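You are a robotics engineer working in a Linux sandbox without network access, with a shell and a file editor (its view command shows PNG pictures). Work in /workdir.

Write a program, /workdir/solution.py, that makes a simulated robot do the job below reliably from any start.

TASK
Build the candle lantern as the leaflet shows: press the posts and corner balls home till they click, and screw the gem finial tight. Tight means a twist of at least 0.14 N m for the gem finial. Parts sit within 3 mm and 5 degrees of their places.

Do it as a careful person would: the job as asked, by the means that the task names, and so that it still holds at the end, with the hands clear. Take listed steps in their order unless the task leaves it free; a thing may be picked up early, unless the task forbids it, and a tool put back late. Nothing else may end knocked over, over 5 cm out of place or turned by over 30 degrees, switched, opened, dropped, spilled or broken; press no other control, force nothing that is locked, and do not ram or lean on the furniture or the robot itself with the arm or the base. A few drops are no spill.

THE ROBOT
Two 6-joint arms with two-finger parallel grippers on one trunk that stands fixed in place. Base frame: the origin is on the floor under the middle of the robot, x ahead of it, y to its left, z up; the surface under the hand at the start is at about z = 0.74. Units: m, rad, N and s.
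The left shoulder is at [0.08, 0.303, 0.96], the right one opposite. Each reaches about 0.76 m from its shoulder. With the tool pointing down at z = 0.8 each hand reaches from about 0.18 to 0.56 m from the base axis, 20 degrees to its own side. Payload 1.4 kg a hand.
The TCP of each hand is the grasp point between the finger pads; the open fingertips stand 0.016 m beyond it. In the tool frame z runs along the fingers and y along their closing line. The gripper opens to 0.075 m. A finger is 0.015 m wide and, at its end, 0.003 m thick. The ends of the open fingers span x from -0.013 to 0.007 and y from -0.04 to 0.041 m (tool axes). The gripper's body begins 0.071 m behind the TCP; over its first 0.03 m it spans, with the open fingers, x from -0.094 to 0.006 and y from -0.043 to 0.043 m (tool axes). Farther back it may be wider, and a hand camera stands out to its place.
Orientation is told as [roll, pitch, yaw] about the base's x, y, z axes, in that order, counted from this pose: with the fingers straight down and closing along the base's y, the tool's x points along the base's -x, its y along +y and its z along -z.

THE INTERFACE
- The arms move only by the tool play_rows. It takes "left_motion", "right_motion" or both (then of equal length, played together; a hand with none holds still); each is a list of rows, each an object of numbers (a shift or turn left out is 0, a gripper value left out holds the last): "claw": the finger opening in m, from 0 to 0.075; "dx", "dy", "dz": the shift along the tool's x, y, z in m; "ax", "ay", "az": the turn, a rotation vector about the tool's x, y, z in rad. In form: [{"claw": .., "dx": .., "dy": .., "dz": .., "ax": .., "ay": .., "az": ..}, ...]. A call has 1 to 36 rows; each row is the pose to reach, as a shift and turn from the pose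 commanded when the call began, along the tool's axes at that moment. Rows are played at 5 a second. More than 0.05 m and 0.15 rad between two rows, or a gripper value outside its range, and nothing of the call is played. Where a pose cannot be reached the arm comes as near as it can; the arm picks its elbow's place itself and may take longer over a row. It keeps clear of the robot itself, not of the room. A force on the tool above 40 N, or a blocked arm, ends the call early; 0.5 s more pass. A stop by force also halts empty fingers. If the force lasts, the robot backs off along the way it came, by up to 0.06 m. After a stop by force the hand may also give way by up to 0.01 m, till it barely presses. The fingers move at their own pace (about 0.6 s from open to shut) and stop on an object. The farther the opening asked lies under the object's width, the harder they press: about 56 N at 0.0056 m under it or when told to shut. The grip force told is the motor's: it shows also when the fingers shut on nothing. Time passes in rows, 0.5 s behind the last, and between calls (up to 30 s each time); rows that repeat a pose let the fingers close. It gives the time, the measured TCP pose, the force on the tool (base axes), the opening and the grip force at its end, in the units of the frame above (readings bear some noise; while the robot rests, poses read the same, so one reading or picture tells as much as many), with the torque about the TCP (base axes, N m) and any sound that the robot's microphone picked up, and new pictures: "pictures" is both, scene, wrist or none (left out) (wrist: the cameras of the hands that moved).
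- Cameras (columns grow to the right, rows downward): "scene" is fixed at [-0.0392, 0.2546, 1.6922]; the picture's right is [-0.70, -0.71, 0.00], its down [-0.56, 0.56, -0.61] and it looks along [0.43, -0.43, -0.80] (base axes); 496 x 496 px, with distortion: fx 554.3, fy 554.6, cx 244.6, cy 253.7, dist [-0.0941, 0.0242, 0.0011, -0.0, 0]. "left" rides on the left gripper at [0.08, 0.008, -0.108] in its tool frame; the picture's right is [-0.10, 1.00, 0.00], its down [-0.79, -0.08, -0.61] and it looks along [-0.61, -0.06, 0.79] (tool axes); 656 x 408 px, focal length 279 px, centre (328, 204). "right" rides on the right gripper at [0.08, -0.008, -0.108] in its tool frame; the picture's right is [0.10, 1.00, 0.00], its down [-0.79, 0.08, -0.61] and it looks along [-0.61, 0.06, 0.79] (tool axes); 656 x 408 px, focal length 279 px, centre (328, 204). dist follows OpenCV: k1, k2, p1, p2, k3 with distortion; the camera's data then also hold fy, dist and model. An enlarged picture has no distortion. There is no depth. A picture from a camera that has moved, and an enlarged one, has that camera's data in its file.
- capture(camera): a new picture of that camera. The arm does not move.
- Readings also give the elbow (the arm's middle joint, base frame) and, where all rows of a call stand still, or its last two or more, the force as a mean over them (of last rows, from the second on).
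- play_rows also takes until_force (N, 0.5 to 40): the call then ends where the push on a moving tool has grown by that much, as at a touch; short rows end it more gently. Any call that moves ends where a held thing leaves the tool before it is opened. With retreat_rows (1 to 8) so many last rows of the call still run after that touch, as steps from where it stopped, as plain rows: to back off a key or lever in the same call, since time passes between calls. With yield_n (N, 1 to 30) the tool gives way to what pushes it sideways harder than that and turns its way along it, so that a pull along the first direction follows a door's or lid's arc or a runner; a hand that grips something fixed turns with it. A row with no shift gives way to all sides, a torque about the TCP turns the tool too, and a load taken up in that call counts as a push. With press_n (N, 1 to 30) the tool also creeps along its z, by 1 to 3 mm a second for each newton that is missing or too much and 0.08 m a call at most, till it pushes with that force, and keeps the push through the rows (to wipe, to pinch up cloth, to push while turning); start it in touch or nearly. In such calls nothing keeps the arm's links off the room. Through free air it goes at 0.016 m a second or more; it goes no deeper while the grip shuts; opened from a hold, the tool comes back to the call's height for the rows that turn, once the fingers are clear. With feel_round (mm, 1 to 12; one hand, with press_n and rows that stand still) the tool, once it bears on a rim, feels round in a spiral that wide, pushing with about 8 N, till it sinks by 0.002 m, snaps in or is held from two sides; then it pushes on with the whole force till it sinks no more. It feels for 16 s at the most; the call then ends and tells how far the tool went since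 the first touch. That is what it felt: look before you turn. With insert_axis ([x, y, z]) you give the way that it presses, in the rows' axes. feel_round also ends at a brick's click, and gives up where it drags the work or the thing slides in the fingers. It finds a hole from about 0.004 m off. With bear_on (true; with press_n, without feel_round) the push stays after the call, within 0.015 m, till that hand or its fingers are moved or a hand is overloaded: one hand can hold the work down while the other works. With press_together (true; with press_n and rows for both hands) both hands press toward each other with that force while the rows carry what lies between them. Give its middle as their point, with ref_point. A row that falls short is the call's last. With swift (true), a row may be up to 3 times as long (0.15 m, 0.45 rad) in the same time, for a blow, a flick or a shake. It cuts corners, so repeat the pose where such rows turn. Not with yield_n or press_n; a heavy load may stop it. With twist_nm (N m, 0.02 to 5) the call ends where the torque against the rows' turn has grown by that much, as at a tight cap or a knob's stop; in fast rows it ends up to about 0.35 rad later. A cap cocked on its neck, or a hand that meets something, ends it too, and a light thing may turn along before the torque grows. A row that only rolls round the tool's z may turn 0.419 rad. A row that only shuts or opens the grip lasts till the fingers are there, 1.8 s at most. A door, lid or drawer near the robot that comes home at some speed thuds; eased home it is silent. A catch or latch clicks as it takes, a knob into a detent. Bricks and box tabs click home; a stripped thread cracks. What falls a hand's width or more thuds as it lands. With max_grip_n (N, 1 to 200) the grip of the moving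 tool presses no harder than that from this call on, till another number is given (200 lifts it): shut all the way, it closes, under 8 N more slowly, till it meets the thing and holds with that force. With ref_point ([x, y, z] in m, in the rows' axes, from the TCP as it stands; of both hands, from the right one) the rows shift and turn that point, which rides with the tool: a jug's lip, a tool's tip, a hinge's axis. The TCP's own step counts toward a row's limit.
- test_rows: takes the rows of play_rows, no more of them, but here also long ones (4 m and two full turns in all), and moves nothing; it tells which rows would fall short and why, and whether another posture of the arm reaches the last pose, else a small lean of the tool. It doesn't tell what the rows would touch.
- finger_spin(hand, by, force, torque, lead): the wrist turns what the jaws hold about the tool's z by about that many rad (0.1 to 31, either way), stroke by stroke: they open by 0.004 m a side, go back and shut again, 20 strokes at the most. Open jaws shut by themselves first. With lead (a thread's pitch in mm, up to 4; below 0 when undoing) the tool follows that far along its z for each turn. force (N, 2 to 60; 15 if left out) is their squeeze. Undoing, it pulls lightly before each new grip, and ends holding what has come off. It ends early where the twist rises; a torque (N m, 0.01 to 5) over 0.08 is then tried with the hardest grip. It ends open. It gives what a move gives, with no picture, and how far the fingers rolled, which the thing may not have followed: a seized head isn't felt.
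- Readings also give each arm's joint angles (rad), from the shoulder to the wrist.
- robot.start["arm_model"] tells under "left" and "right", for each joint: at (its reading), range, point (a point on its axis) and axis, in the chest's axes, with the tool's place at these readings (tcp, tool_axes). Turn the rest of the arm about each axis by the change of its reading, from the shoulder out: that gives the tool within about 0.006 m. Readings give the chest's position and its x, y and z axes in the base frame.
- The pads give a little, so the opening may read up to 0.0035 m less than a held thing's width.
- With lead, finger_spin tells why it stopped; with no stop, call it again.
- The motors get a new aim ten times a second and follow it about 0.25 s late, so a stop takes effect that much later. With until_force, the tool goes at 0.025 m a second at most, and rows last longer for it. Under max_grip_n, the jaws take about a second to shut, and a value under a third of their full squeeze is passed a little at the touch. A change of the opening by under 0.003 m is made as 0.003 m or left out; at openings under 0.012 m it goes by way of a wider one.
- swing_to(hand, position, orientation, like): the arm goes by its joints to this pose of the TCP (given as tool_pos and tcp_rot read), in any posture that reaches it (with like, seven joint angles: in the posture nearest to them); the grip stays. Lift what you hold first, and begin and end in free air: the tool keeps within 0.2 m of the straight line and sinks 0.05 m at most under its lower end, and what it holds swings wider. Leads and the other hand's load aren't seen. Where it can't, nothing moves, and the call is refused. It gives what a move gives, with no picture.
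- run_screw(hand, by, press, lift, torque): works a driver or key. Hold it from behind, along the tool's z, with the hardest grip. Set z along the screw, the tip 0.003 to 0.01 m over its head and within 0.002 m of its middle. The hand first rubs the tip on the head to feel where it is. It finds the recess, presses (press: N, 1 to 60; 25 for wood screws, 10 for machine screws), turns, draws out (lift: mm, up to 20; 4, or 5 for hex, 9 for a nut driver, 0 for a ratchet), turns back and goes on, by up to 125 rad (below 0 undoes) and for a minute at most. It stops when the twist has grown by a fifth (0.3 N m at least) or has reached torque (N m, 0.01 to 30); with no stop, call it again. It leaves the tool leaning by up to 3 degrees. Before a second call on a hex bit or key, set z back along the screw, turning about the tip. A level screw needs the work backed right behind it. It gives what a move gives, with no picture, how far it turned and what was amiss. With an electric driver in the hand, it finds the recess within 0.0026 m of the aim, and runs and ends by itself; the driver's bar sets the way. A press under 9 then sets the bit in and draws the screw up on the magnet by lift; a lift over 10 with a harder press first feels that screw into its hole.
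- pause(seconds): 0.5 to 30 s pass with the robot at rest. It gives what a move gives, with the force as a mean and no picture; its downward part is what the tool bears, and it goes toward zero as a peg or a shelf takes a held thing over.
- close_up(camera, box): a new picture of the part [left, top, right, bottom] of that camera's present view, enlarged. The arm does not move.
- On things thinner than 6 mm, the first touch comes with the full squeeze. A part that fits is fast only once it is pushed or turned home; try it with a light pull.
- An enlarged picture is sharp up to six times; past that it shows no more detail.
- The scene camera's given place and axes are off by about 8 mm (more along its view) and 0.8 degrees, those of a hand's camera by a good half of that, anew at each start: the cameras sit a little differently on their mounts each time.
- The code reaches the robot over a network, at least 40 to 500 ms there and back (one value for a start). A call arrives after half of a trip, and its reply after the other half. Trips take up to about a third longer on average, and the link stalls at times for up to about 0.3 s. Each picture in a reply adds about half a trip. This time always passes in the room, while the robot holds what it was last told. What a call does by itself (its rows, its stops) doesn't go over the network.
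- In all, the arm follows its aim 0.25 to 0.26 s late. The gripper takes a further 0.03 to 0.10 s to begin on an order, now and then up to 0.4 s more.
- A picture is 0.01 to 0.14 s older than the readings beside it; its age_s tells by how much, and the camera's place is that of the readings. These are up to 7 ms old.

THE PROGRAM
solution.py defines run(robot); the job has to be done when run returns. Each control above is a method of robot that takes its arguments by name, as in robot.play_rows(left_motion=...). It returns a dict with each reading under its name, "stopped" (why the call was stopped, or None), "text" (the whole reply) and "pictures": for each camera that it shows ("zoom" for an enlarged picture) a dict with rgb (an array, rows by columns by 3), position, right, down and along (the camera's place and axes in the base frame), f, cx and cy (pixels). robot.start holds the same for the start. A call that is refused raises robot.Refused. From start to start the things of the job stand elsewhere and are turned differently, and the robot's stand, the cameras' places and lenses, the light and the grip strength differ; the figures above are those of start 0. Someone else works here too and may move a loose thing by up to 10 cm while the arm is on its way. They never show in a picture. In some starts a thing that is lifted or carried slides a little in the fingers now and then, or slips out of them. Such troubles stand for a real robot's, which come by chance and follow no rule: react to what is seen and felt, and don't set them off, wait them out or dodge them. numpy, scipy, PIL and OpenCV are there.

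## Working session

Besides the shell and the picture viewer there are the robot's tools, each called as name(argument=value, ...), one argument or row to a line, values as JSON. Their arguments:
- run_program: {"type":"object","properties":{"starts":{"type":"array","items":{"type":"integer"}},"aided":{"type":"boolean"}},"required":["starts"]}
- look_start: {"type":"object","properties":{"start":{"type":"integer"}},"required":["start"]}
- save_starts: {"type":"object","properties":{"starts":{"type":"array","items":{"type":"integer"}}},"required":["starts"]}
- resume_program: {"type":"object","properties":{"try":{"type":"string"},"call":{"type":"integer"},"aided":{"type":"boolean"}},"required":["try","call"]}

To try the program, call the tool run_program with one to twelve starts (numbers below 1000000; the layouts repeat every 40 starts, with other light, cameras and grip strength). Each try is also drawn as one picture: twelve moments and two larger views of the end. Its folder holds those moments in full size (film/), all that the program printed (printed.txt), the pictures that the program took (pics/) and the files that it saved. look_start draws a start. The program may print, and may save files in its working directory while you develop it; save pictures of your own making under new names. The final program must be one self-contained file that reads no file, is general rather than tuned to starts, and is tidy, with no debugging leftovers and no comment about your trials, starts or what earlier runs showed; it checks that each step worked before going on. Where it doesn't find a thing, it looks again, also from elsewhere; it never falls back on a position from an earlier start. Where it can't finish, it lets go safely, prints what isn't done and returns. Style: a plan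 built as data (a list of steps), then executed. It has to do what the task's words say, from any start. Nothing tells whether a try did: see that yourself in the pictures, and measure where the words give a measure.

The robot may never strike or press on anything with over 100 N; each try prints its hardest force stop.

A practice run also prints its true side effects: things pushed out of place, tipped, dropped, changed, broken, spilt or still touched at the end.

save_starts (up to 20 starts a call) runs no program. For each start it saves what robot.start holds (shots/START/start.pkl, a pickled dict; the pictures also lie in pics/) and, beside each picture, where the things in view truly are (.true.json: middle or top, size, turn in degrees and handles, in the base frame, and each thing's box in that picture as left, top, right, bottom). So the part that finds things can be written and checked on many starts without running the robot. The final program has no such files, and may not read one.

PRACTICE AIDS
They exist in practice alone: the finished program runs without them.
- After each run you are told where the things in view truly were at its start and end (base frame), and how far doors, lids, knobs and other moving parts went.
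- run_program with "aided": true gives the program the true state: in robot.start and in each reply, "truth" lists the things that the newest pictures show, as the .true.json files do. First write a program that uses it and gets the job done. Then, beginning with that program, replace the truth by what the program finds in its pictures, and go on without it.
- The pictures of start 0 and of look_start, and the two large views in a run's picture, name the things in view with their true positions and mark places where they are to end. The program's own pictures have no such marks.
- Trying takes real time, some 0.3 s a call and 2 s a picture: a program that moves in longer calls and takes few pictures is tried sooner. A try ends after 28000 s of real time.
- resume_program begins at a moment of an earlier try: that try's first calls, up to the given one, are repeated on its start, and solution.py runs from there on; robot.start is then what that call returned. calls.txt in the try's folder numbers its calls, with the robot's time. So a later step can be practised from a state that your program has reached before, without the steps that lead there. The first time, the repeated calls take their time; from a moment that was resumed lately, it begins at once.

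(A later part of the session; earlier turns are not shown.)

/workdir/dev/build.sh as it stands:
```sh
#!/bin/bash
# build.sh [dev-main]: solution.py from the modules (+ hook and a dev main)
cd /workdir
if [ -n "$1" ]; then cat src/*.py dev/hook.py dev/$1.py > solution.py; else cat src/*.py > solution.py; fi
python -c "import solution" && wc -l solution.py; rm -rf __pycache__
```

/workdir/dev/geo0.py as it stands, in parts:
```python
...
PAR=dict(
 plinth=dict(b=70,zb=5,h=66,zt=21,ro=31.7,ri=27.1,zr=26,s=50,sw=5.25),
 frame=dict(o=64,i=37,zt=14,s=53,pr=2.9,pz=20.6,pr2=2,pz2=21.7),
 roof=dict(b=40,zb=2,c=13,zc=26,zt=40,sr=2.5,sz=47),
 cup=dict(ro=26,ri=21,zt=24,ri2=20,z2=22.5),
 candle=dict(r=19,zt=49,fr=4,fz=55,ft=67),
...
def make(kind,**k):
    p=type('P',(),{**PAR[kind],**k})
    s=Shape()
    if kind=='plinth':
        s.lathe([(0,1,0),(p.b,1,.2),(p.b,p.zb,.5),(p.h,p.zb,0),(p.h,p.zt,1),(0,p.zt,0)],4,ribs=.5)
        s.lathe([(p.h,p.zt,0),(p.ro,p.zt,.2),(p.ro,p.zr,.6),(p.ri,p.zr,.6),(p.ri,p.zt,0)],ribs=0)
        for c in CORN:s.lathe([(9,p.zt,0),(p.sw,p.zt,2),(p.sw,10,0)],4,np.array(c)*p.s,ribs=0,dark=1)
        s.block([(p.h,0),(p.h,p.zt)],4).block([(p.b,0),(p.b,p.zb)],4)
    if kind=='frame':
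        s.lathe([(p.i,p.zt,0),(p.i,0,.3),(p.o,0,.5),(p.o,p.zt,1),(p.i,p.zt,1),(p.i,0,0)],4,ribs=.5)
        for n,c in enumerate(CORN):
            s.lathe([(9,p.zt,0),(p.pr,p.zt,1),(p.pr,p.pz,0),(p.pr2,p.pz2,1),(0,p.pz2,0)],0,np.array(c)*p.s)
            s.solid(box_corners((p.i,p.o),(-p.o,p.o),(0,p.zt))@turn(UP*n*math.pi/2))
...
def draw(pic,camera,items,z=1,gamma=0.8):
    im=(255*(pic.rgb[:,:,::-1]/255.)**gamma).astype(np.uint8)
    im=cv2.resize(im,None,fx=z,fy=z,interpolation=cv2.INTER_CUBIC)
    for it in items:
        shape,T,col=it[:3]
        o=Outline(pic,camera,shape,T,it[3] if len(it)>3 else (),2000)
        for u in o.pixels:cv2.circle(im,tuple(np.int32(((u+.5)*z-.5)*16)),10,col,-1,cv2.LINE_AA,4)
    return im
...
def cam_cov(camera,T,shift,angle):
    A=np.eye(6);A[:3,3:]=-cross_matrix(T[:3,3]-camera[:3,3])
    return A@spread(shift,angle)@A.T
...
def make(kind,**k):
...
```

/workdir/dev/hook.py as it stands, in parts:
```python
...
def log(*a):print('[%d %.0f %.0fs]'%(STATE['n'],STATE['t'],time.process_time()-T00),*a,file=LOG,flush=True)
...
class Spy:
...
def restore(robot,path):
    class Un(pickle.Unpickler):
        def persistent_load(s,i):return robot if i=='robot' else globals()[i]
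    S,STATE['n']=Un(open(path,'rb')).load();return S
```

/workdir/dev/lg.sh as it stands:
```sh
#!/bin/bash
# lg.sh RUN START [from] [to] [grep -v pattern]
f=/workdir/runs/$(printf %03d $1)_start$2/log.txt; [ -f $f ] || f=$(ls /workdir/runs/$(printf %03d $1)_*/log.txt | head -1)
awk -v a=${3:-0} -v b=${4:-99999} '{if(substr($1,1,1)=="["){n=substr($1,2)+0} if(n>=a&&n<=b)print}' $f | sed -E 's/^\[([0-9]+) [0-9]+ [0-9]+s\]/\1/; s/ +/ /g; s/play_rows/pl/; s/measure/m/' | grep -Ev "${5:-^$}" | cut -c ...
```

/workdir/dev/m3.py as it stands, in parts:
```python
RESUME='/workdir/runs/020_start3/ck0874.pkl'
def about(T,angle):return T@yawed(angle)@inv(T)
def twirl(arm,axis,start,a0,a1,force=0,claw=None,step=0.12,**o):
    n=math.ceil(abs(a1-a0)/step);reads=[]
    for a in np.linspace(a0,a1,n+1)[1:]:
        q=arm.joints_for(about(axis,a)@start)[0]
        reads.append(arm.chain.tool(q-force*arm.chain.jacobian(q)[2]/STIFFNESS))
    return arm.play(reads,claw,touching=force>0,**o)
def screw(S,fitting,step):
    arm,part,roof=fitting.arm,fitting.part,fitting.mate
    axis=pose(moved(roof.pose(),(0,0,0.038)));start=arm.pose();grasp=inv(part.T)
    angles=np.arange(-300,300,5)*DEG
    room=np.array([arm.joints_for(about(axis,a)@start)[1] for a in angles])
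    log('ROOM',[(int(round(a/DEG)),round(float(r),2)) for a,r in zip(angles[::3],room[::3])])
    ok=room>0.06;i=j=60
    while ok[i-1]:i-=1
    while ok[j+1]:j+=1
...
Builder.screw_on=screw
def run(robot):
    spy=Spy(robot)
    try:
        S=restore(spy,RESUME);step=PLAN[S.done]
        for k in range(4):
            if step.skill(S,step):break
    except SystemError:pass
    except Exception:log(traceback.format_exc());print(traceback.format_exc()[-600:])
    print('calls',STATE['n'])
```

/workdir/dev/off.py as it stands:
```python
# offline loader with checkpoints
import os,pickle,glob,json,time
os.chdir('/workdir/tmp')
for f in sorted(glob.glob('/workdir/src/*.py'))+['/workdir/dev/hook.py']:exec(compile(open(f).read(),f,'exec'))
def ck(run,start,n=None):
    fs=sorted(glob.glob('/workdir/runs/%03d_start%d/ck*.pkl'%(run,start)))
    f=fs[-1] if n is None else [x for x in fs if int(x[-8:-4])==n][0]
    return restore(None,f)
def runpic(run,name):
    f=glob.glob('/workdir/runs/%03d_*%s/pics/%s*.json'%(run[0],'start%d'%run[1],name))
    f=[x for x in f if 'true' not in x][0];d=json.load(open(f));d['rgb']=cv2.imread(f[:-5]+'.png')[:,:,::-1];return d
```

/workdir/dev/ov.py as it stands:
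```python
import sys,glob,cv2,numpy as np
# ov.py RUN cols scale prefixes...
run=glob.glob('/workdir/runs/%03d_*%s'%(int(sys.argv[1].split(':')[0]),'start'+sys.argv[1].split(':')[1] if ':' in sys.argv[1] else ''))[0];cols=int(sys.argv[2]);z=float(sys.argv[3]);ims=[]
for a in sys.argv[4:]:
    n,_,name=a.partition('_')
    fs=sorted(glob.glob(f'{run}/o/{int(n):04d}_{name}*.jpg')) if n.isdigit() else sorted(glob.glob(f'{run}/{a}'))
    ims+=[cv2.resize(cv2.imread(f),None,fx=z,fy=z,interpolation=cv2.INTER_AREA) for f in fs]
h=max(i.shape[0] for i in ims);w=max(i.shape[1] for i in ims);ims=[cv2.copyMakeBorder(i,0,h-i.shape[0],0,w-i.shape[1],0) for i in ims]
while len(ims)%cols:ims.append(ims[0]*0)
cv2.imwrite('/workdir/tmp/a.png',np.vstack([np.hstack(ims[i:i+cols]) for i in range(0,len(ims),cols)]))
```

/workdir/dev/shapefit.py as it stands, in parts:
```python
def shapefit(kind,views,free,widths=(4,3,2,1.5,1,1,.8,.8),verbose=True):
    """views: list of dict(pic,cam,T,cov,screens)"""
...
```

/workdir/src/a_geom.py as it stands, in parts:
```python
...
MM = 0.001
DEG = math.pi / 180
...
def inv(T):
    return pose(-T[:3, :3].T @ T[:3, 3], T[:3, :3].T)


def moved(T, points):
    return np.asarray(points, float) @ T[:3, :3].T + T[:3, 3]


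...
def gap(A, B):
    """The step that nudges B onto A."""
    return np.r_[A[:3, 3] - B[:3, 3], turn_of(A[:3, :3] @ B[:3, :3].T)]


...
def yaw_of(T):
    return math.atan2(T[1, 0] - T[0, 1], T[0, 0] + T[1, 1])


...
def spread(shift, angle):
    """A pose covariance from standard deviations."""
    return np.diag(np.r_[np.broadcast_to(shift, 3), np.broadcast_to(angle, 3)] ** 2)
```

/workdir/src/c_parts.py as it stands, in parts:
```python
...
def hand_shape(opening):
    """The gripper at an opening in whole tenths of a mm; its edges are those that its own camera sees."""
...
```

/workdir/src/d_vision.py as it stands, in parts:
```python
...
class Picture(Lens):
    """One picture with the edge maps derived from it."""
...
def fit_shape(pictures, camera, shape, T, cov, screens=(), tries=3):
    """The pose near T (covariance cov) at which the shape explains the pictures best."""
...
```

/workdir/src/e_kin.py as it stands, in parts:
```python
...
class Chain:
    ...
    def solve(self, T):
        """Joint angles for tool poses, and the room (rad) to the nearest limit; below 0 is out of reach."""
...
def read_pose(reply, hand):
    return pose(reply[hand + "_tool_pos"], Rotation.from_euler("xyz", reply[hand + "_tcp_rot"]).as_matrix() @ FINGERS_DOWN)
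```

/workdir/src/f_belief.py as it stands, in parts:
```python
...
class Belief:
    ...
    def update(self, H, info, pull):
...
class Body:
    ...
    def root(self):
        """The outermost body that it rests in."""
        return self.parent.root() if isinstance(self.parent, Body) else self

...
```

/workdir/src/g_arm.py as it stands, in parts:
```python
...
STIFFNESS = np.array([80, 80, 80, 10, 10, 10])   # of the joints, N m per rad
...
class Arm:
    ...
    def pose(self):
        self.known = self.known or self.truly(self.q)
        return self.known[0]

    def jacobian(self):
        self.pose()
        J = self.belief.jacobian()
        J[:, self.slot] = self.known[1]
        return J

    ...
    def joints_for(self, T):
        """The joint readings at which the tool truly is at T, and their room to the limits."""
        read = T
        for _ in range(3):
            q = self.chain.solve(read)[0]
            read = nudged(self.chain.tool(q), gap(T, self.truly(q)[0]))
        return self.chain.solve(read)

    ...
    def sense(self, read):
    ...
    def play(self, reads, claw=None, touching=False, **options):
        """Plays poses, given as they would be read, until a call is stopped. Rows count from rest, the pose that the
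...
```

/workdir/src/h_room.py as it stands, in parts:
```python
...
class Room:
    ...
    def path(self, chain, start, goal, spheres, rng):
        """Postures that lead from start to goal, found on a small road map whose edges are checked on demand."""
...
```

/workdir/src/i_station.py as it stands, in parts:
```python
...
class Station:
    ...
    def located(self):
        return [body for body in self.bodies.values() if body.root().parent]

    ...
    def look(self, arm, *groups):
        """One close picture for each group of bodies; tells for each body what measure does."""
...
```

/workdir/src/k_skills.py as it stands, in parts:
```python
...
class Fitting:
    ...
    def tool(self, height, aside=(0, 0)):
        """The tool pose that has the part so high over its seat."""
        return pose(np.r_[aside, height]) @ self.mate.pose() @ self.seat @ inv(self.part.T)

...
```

```bash
cd /workdir; W=330 dev/lg.sh 21 3 874 1100 'examine|PLACE| m r |  [a-z]+ .*tilt|CHECKP' | awk '/ALIGN|DOWN|ROOM|RANGE|STROKE|BACK|twist|TEXT|FETCH|TROUB|Trace|Error/'; ls runs/021_start3 | tr '\n' ' '
```

```text
875 FETCH finial right cost 2.0 tilt 0 [ 0.71 0.71 21. ]
894 ALIGN [ 1.64 0.31 20.37 -0.21 -0.37 -0.13]
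900 ALIGN [-1.5 0.31 7.56 0.04 0.44 0.13]
906 ALIGN [-0.02 0.99 4.81 0.28 0.21 0.06]
910 ALIGN [-0.18 -0.3 3.26 -0.21 0.12 -0.3 ]
911 DOWN [ 0.32 -0.29 5.77 0.03 -0.12 -0.32]
911 ROOM [(-300, 0.3), (-285, 0.3), (-270, 0.29), (-255, 0.3), (-240, 0.31), (-225, 0.32), (-210, 0.33), (-195, 0.35), (-180, 0.36), (-165, 0.38), (-150, 0.11), (-135, -0.16), (-120, -0.45), (-105, -0.74), (-90, -1.04), (-75, -0.83), (-60, -0.54), (-45, -0.25), (-30, 0.03), (-15, 0.3), (0, 0.36), (15, 0.34), (30, 0.33), (45, 0.3
911 RANGE -25.0 210.0
912 pl r 4 [-3.34 -6.15 8.11 2.19 -1.3 25.29] {'twist_nm': 0.15} F[3. 1. 5.] T[-0.11 0.07 0.07] w26.9 
912 TEXT 
914 STROKE 0 None total 25 [ -0.02 -0.39 5.26 0.14 0.04 -25. ] yaw 30.7 
918 BACK [ -0.11 0.03 6. -0. -0.17 -24.93]
921 pl r 33 [ -1.13 4.56 8.6 -2.75 -2.64 -134.57] {'twist_nm': 0.15} F[-0. -1. 3.] T[-0.1 -0.07 0.07] w26.6 
921 TEXT 
923 STROKE 1 None total 250 [ 0.03 -0.21 4.79 0.82 -0.46 110.44] yaw 30.6 
927 BACK [ 0.02 0.08 5.3 0.2 -0.23 110.46]
930 pl r 33 [ -1.18 6.32 8.03 -2.51 -2.9 -134.32] {'twist_nm': 0.15} F[3. 1. 4.] T[-0.15 0.01 0.1 ] w26.9 
930 TEXT 
932 STROKE 2 None total 476 [ -0.21 -0.32 4.15 0.27 0.66 -114.68] yaw 30.6 
936 BACK [ -0.16 -0.04 4.6 0.09 -0.07 -114.6 ]
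939 pl r 33 [ -1.84 4.55 8.17 -2.77 -2.88 -134.7 ] {'twist_nm': 0.15} F[0. 0. 2.] T[-0.04 -0.02 0.06] w26.9 
939 TEXT 
941 STROKE 3 None total 701 [-0.11 -0.11 3.73 0.56 0.02 21. ] yaw 30.5 
945 BACK [-0.08 0.03 4. 0. -0.16 21.08]
948 pl r 33 [ -2.92 4.86 8.25 -2.45 -3.33 -134.1 ] {'twist_nm': 0.15} F[2. 1. 3.] T[-0.08 -0.03 0.05] w26.9 
948 TEXT 
950 STROKE 4 None total 927 [ -0.02 -0.15 2.97 0.69 -0.52 156.35] yaw 30.4 
954 BACK [ -0.01 0.06 3.36 0.17 0.01 156.4 ]
957 pl r 33 [ -1.25 4.35 7.25 -2.88 -2.54 -134.07] {'twist_nm': 0.15} F[6. 3. 2.] T[-0.18 -0.01 0.07] w26.9 
957 TEXT 
959 STROKE 5 None total 1153 [ 0.01 -0.19 2.38 0.23 0.35 -68.82] yaw 30.4 
963 BACK [ 0. -0.05 2.72 -0.05 -0.17 -68.87]
967 pl r 33 [ 0.52 6.23 8.03 -2.26 -2.94 -134.8 ] {'twist_nm': 0.15} F[1. 0. 3.] T[-0.07 -0.04 0.12] w26.9 
967 TEXT 
969 STROKE 6 None total 1379 [-0.07 0.07 2.01 0.68 -0.14 66.66] yaw 30.4 
973 BACK [-0.08 0.17 2.28 0.09 -0.14 66.7 ]
976 pl r 33 [ -0.62 5.4 8.23 -1.96 -3.72 -134.39] {'twist_nm': 0.15} F[3. 2. 4.] T[-0.18 0.04 0.09] w26.9 
976 TEXT 
978 STROKE 7 None total 1604 [ -0.06 -0.12 1.18 -0.55 0.61 -158.16] yaw 30.4 
982 BACK [ -0.03 0.04 1.49 -0.22 -0.03 -158.13]
985 pl r 33 [ -1.03 5.01 7.87 -2.46 -3.12 -134.11] {'twist_nm': 0.15} F[3. 2. 4.] T[-0.14 -0.04 0.09] w26.9 
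985 TEXT 
987 STROKE 8 None total 1830 [ -0.04 0.01 0.64 0.46 0.24 -23.16] yaw 30.3 
991 BACK [ -0.02 -0.04 0.74 0.02 -0.17 -23.16]
994 pl r 33 [ -1.58 3.94 8.54 -2.7 -2.92 -134.63] {'twist_nm': 0.15} F[-2. -0. 2.] T[-0.04 -0.09 0.09] w26.9 
994 TEXT 
996 STROKE 9 None total 2056 [ -0.04 -0.1 -0.05 0.7 -0.24 112.29] yaw 30.3 
1000 BACK [ -0.03 0.02 0.21 0.14 -0. 112.3 ]
1004 pl r 33 [ -0.77 5.56 8.19 -2.31 -2.94 -133.51] {'twist_nm': 0.15} F[-0. 0. 0.] T[ 0. -0.01 -0.07] w26.9 {'stopped': 'stopped in row 17 (right hand): the torque grew by the amount asked; the commanded pose is now the md one', 'stopped in row 17 (right hand)': 'the torque grew by the amount asked; the commanded pose is now th
1004 TEXT stopped in row 17 (right hand): the torque grew by the amount asked; the commanded pose is now the md one
1006 STROKE 10 stopped in row 17 (right hand): the torque grew by the amount asked; the commanded pose is now the md one total 2164 [ 0.12 0.04 -0.3 -0.23 0.5 3.53] yaw 30.3 
calls.txt ck0911.pkl ck0920.pkl ck0929.pkl ck0938.pkl ck0947.pkl ck0956.pkl ck0966.pkl ck0975.pkl ck0984.pkl ck0993.pkl ck1003.pkl ck1006.pkl film film.png log.txt o pics printed.txt solution.py 
```

```bash
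cd /workdir
python - <<'E'
s=open('dev/m3.py').read()
head=s[:s.index('def screw(')].replace('020_start3/ck0874','021_start3/ck1003')
open('dev/m4.py','w').write(head+'''
def run(robot):
    spy=Spy(robot)
    S=restore(spy,RESUME);arm=S.arms[0];part=arm.held;roof=S.bodies['roof']
    axis=pose(moved(roof.pose(),(0,0,0.038)));start=arm.pose()
    twirl(arm,axis,start,0,-80*DEG,3)
    a=-80*DEG
    for k in range(24):
        b=a-3*DEG
        q=arm.joints_for(about(axis,b)@start)[0];cmd=arm.chain.tool(q-3*arm.chain.jacobian(q)[2]/STIFFNESS)
        arm.play([cmd]*4,touching=True);a=b
        T=arm.reply['right_torque'];lag=(arm.chain.solve(cmd)[0]-arm.q)*STIFFNESS
        S.look(arm,[part],[roof])
        log('STEP',round(a/DEG),'tool %.1f'%(gap(arm.pose(),start)[5]/DEG),'T',np.round(T,2),'lag',np.round(lag,2),'fin/roof %.1f z %.2f'%(yaw_of(inv(roof.pose())@part.pose())/DEG,(inv(roof.pose())@part.pose())[2,3]/MM),'roof %.1f plinth %.1f'%(yaw_of(roof.pose())/DEG,yaw_of(S.plinth.pose())/DEG),'w%.1f'%(arm.opening/MM),arm.sounds)
''')
E
dev/build.sh m4
```

```text
2019 solution.py
```

resume_program(
  try="021_start3",
  call=1003,
)

```text
start 3: the program ran to its end; ended at 1350 s after 73 calls; force stops 0; side effects: lantern knob is still touched; picture: runs/022_start3/film.png
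truly, at the start (base frame, m): lantern plinth middle [0.377, -0.105, 0.753], turned 30.0 degrees; mirror pane middle [0.25, 0.169, 0.797], turned -90.0 degrees; lattice pane middle [0.318, 0.169, 0.797], turned -90.0 degrees; lattice pane middle [0.386, 0.17, 0.797], turned -90.0 degrees; lattice pane middle [0.454, 0.171, 0.797], turned -90.0 degrees; candle cup middle [0.248, -0.285, 0.76], turned -147.0 degrees; battery candle middle [0.241, -0.382, 0.781], turned -22.0 degrees; top frame middle [0.39, -0.297, 0.759], turned 76.0 degrees; lantern roof middle [0.463, -0.474, 0.774], turned -89.0 degrees; grooved post middle [0.253, 0.049, 0.808], turned -90.0 degrees; grooved post middle [0.321, 0.049, 0.808], turned -90.0 degrees; grooved post middle [0.389, 0.05, 0.808], turned -90.0 degrees; grooved post middle [0.457, 0.051, 0.808], turned -90.0 degrees; gem finial middle [0.221, -0.462, 0.76], turned -90.0 degrees; corner ball middle [0.35, -0.465, 0.758], turned 141.0 degrees; corner ball middle [0.305, -0.422, 0.758], turned -80.0 degrees
truly, at the end (base frame, m): lantern plinth middle [0.375, -0.103, 0.753], turned 8.0 degrees; mirror pane middle [0.425, -0.095, 0.809], turned -82.0 degrees; lattice pane middle [0.368, -0.053, 0.809], turned -172.0 degrees; lattice pane middle [0.383, -0.153, 0.809], turned -172.0 degrees; lattice pane middle [0.326, -0.11, 0.809], turned -81.0 degrees; candle cup middle [0.376, -0.103, 0.772], turned -119.0 degrees; battery candle middle [0.377, -0.103, 0.797], turned 89.0 degrees; top frame middle [0.375, -0.103, 0.871], turned 97.0 degrees; lantern roof middle [0.375, -0.103, 0.895], turned -84.0 degrees; grooved post middle [0.432, -0.146, 0.808], turned -171.0 degrees; grooved post middle [0.333, -0.16, 0.808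], turned -173.0 degrees; grooved post middle [0.319, -0.061, 0.808], turned -173.0 degrees; gem finial middle [0.375, -0.103, 0.924], turned -62.0 degrees; corner ball middle [0.434, -0.149, 0.885], turned -73.0 degrees; corner ball middle [0.329, -0.162, 0.885], turned -128.0 degrees; corner ball middle [0.421, -0.044, 0.885], turned -43.0 degrees
```

```bash
cd /workdir; W=200 dev/lg.sh 22 3 1003 1100 | grep STEP
```

```text
1007 STEP -83 tool -82.0 T [0.05 0.1 0.05] lag [-0.13 1.14 0.22 -0.07 -0.07 0.1 ] fin/roof 75.5 z 37.38 roof 29.6 plinth 30.2 w26.9 
1010 STEP -86 tool -85.0 T [0.03 0.17 0.08] lag [-0.33 1.58 -0.29 -0.02 -0.09 0.13] fin/roof 72.5 z 37.45 roof 29.6 plinth 30.2 w26.9 
1013 STEP -89 tool -88.3 T [-0.05 0.1 0.09] lag [-0.02 1.4 -0.17 -0.04 -0.04 0.11] fin/roof 69.3 z 37.42 roof 29.6 plinth 30.2 w26.9 
1016 STEP -92 tool -90.8 T [-0.07 0.17 0.14] lag [-0.06 1.46 -0.21 -0.03 -0.04 0.18] fin/roof 66.7 z 37.40 roof 29.5 plinth 30.2 w26.9 
1019 STEP -95 tool -93.7 T [-0.04 0.19 0.15] lag [-0.21 1.55 -0.36 -0.02 -0.03 0.2 ] fin/roof 63.8 z 37.35 roof 29.5 plinth 30.2 w26.9 
1022 STEP -98 tool -96.7 T [0.06 0.04 0.16] lag [-0.27 1.4 -0.12 -0.04 -0.05 0.19] fin/roof 60.9 z 37.37 roof 29.5 plinth 30.2 w26.9 
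1025 STEP -101 tool -99.2 T [0.01 0.09 0.2 ] lag [-0.3 1.5 -0.29 -0.03 -0.04 0.27] fin/roof 58.5 z 37.28 roof 29.4 plinth 30.1 w26.9 
1028 STEP -104 tool -102.0 T [ 0.13 -0.02 0.21] lag [-0.38 1.11 0.22 -0.1 -0.06 0.29] fin/roof 55.7 z 37.23 roof 29.4 plinth 30.1 w26.9 
1031 STEP -107 tool -104.9 T [-0.01 0.08 0.19] lag [-0.32 1.19 0.12 -0.09 -0.02 0.33] fin/roof 52.9 z 37.29 roof 29.4 plinth 30.1 w26.9 
1034 STEP -110 tool -107.6 T [-0.09 0.13 0.25] lag [-0.36 1.29 -0.01 -0.07 -0.01 0.35] fin/roof 50.1 z 37.38 roof 29.4 plinth 30.1 w26.9 
1037 STEP -113 tool -110.7 T [-0.06 0.14 0.27] lag [-0.34 1.25 0.02 -0.07 -0.01 0.33] fin/roof 47.1 z 37.29 roof 29.3 plinth 30.1 w26.9 
1040 STEP -116 tool -113.8 T [-0.02 0.05 0.28] lag [-0.4 1.24 0.04 -0.06 -0.01 0.32] fin/roof 44.1 z 37.14 roof 29.3 plinth 30.1 w26.9 
1043 STEP -119 tool -116.5 T [0.05 0.02 0.35] lag [-0.66 0.92 0.6 -0.14 -0.02 0.39] fin/roof 44.4 z 37.27 roof 26.3 plinth 27.6 w26.9 
1046 STEP -122 tool -119.2 T [-0.02 -0.03 0.4 ] lag [-0.69 1.13 0.31 -0.08 -0.03 0.41] fin/roof 41.9 z 37.17 roof 26.2 plinth 27.5 w26.9 
1049 STEP -125 tool -122.2 T [ 0.03 -0.01 0.33] lag [-0.65 0.92 0.61 -0.09 -0.02 0.42] fin/roof 44.2 z 37.28 roof 26.1 plinth 27.5 w26.6 
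1052 STEP -128 tool -125.2 T [-0.07 -0.01 0.36] lag [-0.56 0.97 0.58 -0.07 0.01 0.43] fin/roof 44.0 z 37.19 roof 26.0 plinth 27.4 w26.6 
1055 STEP -131 tool -128.2 T [-0.01 0.05 0.42] lag [-0.72 0.94 0.5 -0.08 -0.01 0.41] fin/roof 43.6 z 37.18 roof 24.2 plinth 25.9 w26.6 
1058 STEP -134 tool -130.9 T [ 0.06 -0.05 0.39] lag [-0.74 0.64 0.94 -0.11 0. 0.46] fin/roof 43.7 z 37.28 roof 21.8 plinth 24.0 w26.6 
1061 STEP -137 tool -134.2 T [-0.06 -0.07 0.34] lag [-0.79 0.58 1.03 -0.11 0.03 0.4 ] fin/roof 43.5 z 37.24 roof 19.1 plinth 21.8 w26.6 
1064 STEP -140 tool -137.1 T [-0.11 0.05 0.42] lag [-0.64 0.61 1.07 -0.1 0.03 0.42] fin/roof 43.4 z 37.35 roof 16.5 plinth 19.6 w26.6 
1067 STEP -143 tool -139.9 T [-0.07 -0.02 0.46] lag [-0.63 0.72 0.86 -0.08 0.05 0.45] fin/roof 43.3 z 37.41 roof 14.1 plinth 17.7 w26.6 
1070 STEP -146 tool -142.9 T [-0.14 0.01 0.44] lag [-0.57 0.84 0.71 -0.05 0.05 0.49] fin/roof 43.2 z 37.28 roof 11.4 plinth 15.6 w26.6 
1073 STEP -149 tool -146.0 T [-0.05 -0.03 0.43] lag [-0.6 0.82 0.76 -0.04 0.06 0.47] fin/roof 43.1 z 37.40 roof 8.7 plinth 13.3 w26.6 
1076 STEP -152 tool -148.8 T [ 0.07 -0.09 0.37] lag [-0.62 0.7 0.92 -0.05 0.05 0.49] fin/roof 43.1 z 37.28 roof 6.0 plinth 11.1 w26.6 
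```

```bash
cd /workdir
ls runs/018_start3/o | awk -F_ '$1>56 && $1<400' | grep plinth | tr '\n' ' '; ls runs/018_start3/pics | sed -n '60,70p'; python dev/ov.py 18 2 1 135_plinth 143_plinth 150_plinth 181_plinth 182_plinth 139_plinth 140_plinth 141_plinth 142_plinth 144_plinth
```

```text
0073_plinth.jpg 0079_plinth.jpg 0082_plinth.jpg 0085_plinth.jpg 0133_plinth.jpg 0139_plinth.jpg 0143_plinth.jpg 0146_plinth.jpg 0150_plinth.jpg 0154_plinth.jpg 0157_plinth.jpg 0160_plinth.jpg 0166_plinth.jpg 0169_plinth.jpg 0179_plinth.jpg 0182_plinth.jpg 0202_plinth.jpg 0207_plinth.jpg 0214_plinth.jpg 0217_plinth.jpg 0240_plinth.jpg 0244_plinth.jpg 0253_plinth.jpg 0256_plinth.jpg 0274_plinth.jpg 0280_plinth.jpg 0286_plinth.jpg 0291_plinth.jpg 0296_plinth.jpg 0299_plinth.jpg 0304_plinth.jpg 0309_plinth.jpg 0312_plinth.jpg 0315_plinth.jpg 0320_plinth.jpg 0323_plinth.jpg 0329_plinth.jpg 0334_plinth.jpg 0337_plinth.jpg 0343_plinth.jpg 0351_plinth.jpg 0354_plinth.jpg 0371_plinth.jpg 0379_plinth.jpg 0384_plinth.jpg 0390_plinth.jpg 0393_plinth.jpg 073_zoom.png
074_zoom.json
074_zoom.png
078_zoom.json
078_zoom.png
079_zoom.json
079_zoom.png
084_zoom.json
084_zoom.png
085_zoom.json
085_zoom.png
```

```bash
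cd /workdir; python dev/ov.py 18 2 1 73_plinth 143_plinth 182_plinth 296_plinth
```

```text
(no output)
```

View /workdir/tmp/a.png

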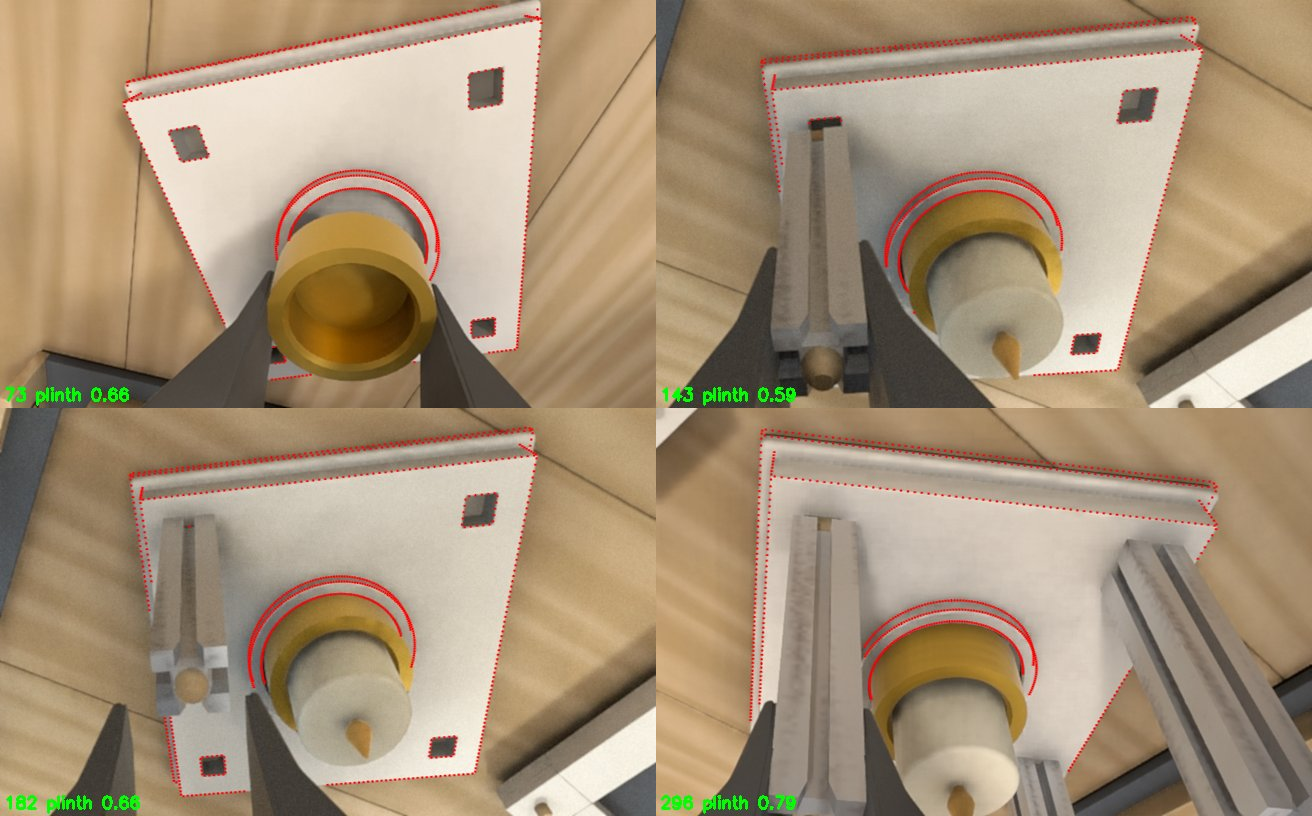

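```bash
cd /workdir; cat > dev/v1.py <<'E'
exec(open('/workdir/dev/off.py').read());exec(open('/workdir/dev/geo0.py').read());exec(open('/workdir/dev/shapefit.py').read())
def views_of(run,start,name,lo,hi,step=1,after=True):
    out=[];d='/workdir/runs/%03d_start%d/'%(run,start)
    cks=sorted(int(x[-8:-4]) for x in glob.glob(d+'ck*.pkl'))
    lines=[l for l in open(d+'log.txt') if '  measure' in l and ' '+name+' True' in l]
    for l in lines[::step]:
        n=int(l[1:].split()[0])
        if not lo<=n<=hi:continue
        S=ck(run,start,min(c for c in cks if c>=n));arm=S.arms[l.split('measure')[1].split()[0]=='l']
        pic=Picture(runpic((run,start),'%03d'%n));arm.sense(pic.read_pose@inv(arm.camera.mount))
        b=S.bodies[name];cam=arm.camera.pose()
        sc=[(hand_shape(180),arm.pose(),3*MM)]+[(x.shape,x.pose(),2*MM) for x in S.located() if x is not b and x.root() is b.root() and x is not b.parent]
        f=fit_shape([pic],cam,b.shape,b.pose(),cam_cov(cam,b.pose(),2*MM,.3*DEG)+spread(2*MM,1*DEG),sc)
        out.append(dict(pic=pic,cam=cam,T=f.T,T0=f.T,cov=spread(5*MM,2*DEG),screens=sc,n=n,S=S,sup=f.support))
    return out
E
cat > tmp/x.py <<'E'
exec(open('/workdir/dev/v1.py').read())
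V=views_of(18,3,'plinth',60,400,2);print(len(V),[round(v['sup'],2) for v in V])
PAR['plinth'].update(shapefit('plinth',V,['zb','h','zt','ro','ri','zr','sw']))
shapefit('plinth',V,['b','zb','h','zt','ro','ri','zr','sw'])
im=[cv2.resize(draw(v['pic'],v['cam'],[(make('plinth'),v['T'],(0,0,255),v['screens'])],3)[:500],None,fx=.66,fy=.66) for v in (V[1],V[5],V[-6])]
cv2.imwrite('/workdir/tmp/a.png',np.vstack(im))
E
python tmp/x.py
```

```text
Traceback (most recent call last):
  File "/workdir/tmp/x.py", line 2, in <module>
    V=views_of(18,3,'plinth',60,400,2);print(len(V),[round(v['sup'],2) for v in V])
  File "<string>", line 10, in views_of
  File "<string>", line 11, in runpic
IndexError: list index out of range
```

View /workdir/tmp/a.png

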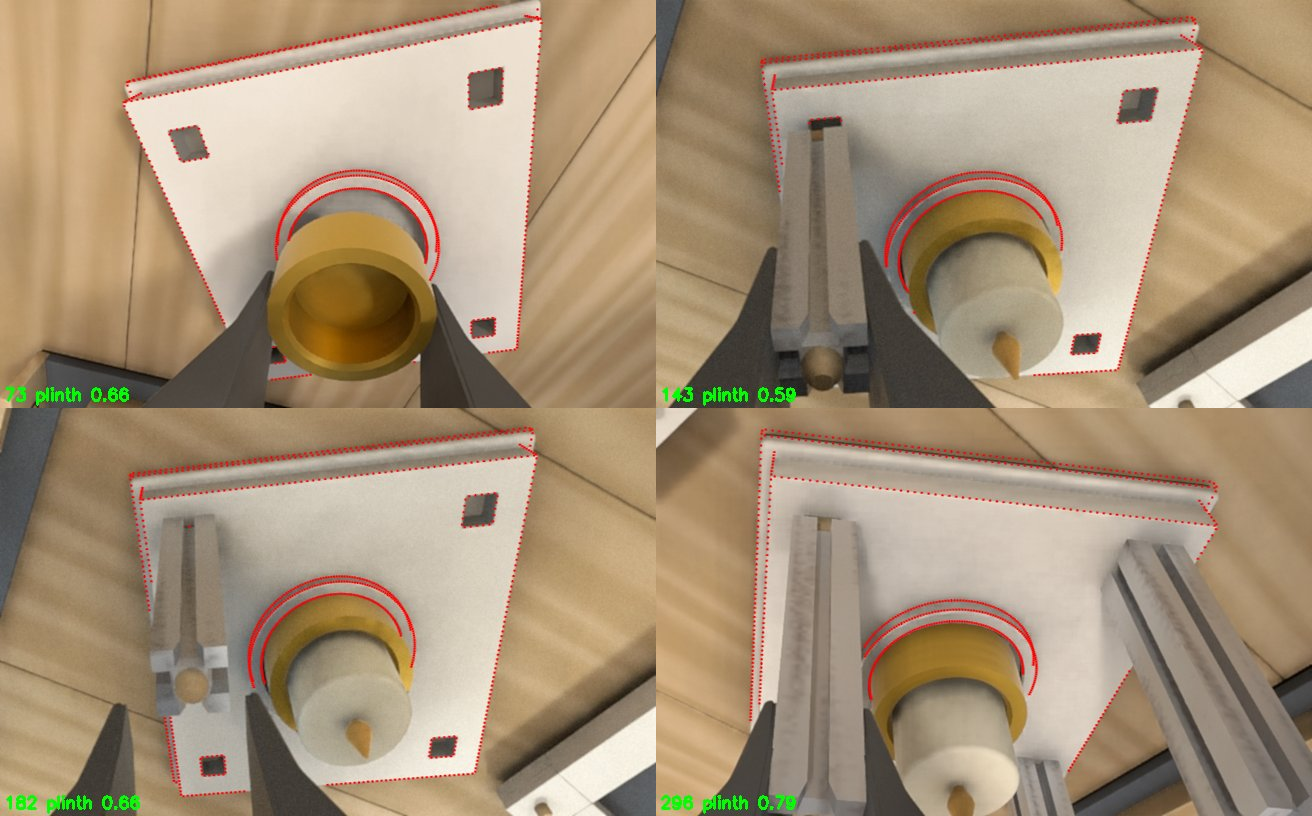

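```bash
cd /workdir; ls runs/018_start3/pics | grep png | wc -l; ls runs/018_start3/pics | grep png | sort -n | tr '\n' ' ' | cut -c1-1500; du -sh runs; df -h . | tail -1
```

```text
460
000_left.png 000_right.png 000_scene.png 002_zoom.png 004_zoom.png 010_left.png 011_zoom.png 012_zoom.png 013_zoom.png 014_zoom.png 016_zoom.png 017_zoom.png 018_zoom.png 020_zoom.png 021_zoom.png 022_zoom.png 030_right.png 031_zoom.png 035_right.png 036_zoom.png 037_zoom.png 039_zoom.png 044_left.png 047_left.png 052_right.png 056_right.png 061_left.png 066_right.png 070_right.png 073_zoom.png 074_zoom.png 078_zoom.png 079_zoom.png 084_zoom.png 085_zoom.png 088_zoom.png 089_zoom.png 095_zoom.png 096_zoom.png 099_zoom.png 100_zoom.png 103_zoom.png 104_zoom.png 108_zoom.png 109_zoom.png 112_zoom.png 113_zoom.png 118_zoom.png 119_zoom.png 123_zoom.png 124_zoom.png 126_zoom.png 127_zoom.png 132_zoom.png 133_zoom.png 136_zoom.png 137_zoom.png 142_zoom.png 143_zoom.png 145_zoom.png 146_zoom.png 152_zoom.png 153_zoom.png 157_zoom.png 158_zoom.png 163_zoom.png 164_zoom.png 168_zoom.png 169_zoom.png 171_zoom.png 172_zoom.png 175_zoom.png 176_zoom.png 180_zoom.png 181_zoom.png 183_zoom.png 184_zoom.png 186_zoom.png 187_zoom.png 192_zoom.png 193_zoom.png 196_zoom.png 197_zoom.png 207_zoom.png 208_zoom.png 211_zoom.png 212_zoom.png 217_zoom.png 218_zoom.png 221_zoom.png 222_zoom.png 228_zoom.png 229_zoom.png 232_zoom.png 233_zoom.png 237_zoom.png 238_zoom.png 245_zoom.png 246_zoom.png 249_zoom.png 250_zoom.png 255_zoom.png 256_zoom.png 260_zoom.png 261_zoom.png 269_zoom.png 270_zoom.png 273_zoom.png 274_zoom.png 277_zoom.png 278_zoom.png 287_zoom.png 289_zoom.png 292_zoom.png 293_zoom.p
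909M	runs
/dev/vda        252G  2.4G   79G   3% /
```

```bash
cd /workdir; cat >> dev/off.py <<'E'
def callpic(run,start,n):
    d='/workdir/runs/%03d_start%d/'%(run,start)
    calls=[l.split() for l in open(d+'calls.txt') if l[0].isdigit()]
    ns=[int(c[0]) for c in calls if c[3] in('capture','close_up')]
    fs=sorted((f for f in glob.glob(d+'pics/*.png') if not os.path.basename(f).startswith('000')),key=lambda f:int(os.path.basename(f).split('_')[0]))
    f=fs[ns.index(n)-len(ns)];j=json.load(open(f[:-4]+'.json'));j['rgb']=cv2.imread(f)[:,:,::-1];return j
E
sed -i "s/runpic((run,start),'%03d'%n)/callpic(run,start,n)/" dev/v1.py; grep -cE 'capture|close_up' runs/018_start3/calls.txt; python tmp/x.py
```

```text
457
23 [np.float64(0.62), np.float64(0.62), np.float64(0.53), np.float64(0.56), np.float64(0.59), np.float64(0.54), np.float64(0.54), np.float64(0.66), np.float64(0.72), np.float64(0.72), np.float64(0.75), np.float64(0.67), np.float64(0.81), np.float64(0.8), np.float64(0.81), np.float64(0.8), np.float64(0.82), np.float64(0.82), np.float64(0.8), np.float64(0.8), np.float64(0.81), np.float64(0.85), np.float64(0.65)]
plinth sup 0.71 {'zb': 1.49, 'h': 65.93, 'zt': 15.58, 'ro': 31.91, 'ri': 26.99, 'zr': 21.16, 'sw': 5.31}
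plinth sup 0.75 {'b': 69.98, 'zb': 1.02, 'h': 65.96, 'zt': 13.96, 'ro': 31.92, 'ri': 27.12, 'zr': 19.46, 'sw': 5.31}
```

```bash
cd /workdir; sed -i 's/s.lathe(\[(0,1,0),(p.b,1,.2),(p.b,p.zb,.5)/s.lathe([(0,0,0),(p.b,0,.2),(p.b,p.zb,.5)/' dev/geo0.py
cat > tmp/x.py <<'E'
exec(open('/workdir/dev/v1.py').read())
V=views_of(18,3,'plinth',60,400,2)
for v in V:v['T']=v['T0']=v['T']@pose((0,0,MM))
PAR['plinth'].update(zb=6.5,zt=20,zr=25.6,ro=32,ri=27)
PAR['plinth'].update(shapefit('plinth',V,['zb','h','ro','ri','zr','sw'],(2,1.5,1,1,.8,.8)))
shapefit('plinth',V,['b','zb','h','zt','ro','ri','zr','sw'],(1,1,.8,.8))
im=[cv2.resize(draw(v['pic'],v['cam'],[(make('plinth'),v['T'],(0,0,255),v['screens'])],3)[:500],None,fx=.66,fy=.66) for v in (V[1],V[5],V[-6])]
cv2.imwrite('/workdir/tmp/a.png',np.vstack(im))
E
python tmp/x.py
```

```text
plinth sup 0.72 {'zb': 7.15, 'h': 65.94, 'ro': 31.9, 'ri': 27.11, 'zr': 25.52, 'sw': 5.31}
plinth sup 0.73 {'b': 69.96, 'zb': 8.62, 'h': 65.93, 'zt': 21.55, 'ro': 31.91, 'ri': 27.11, 'zr': 27.06, 'sw': 5.31}
```

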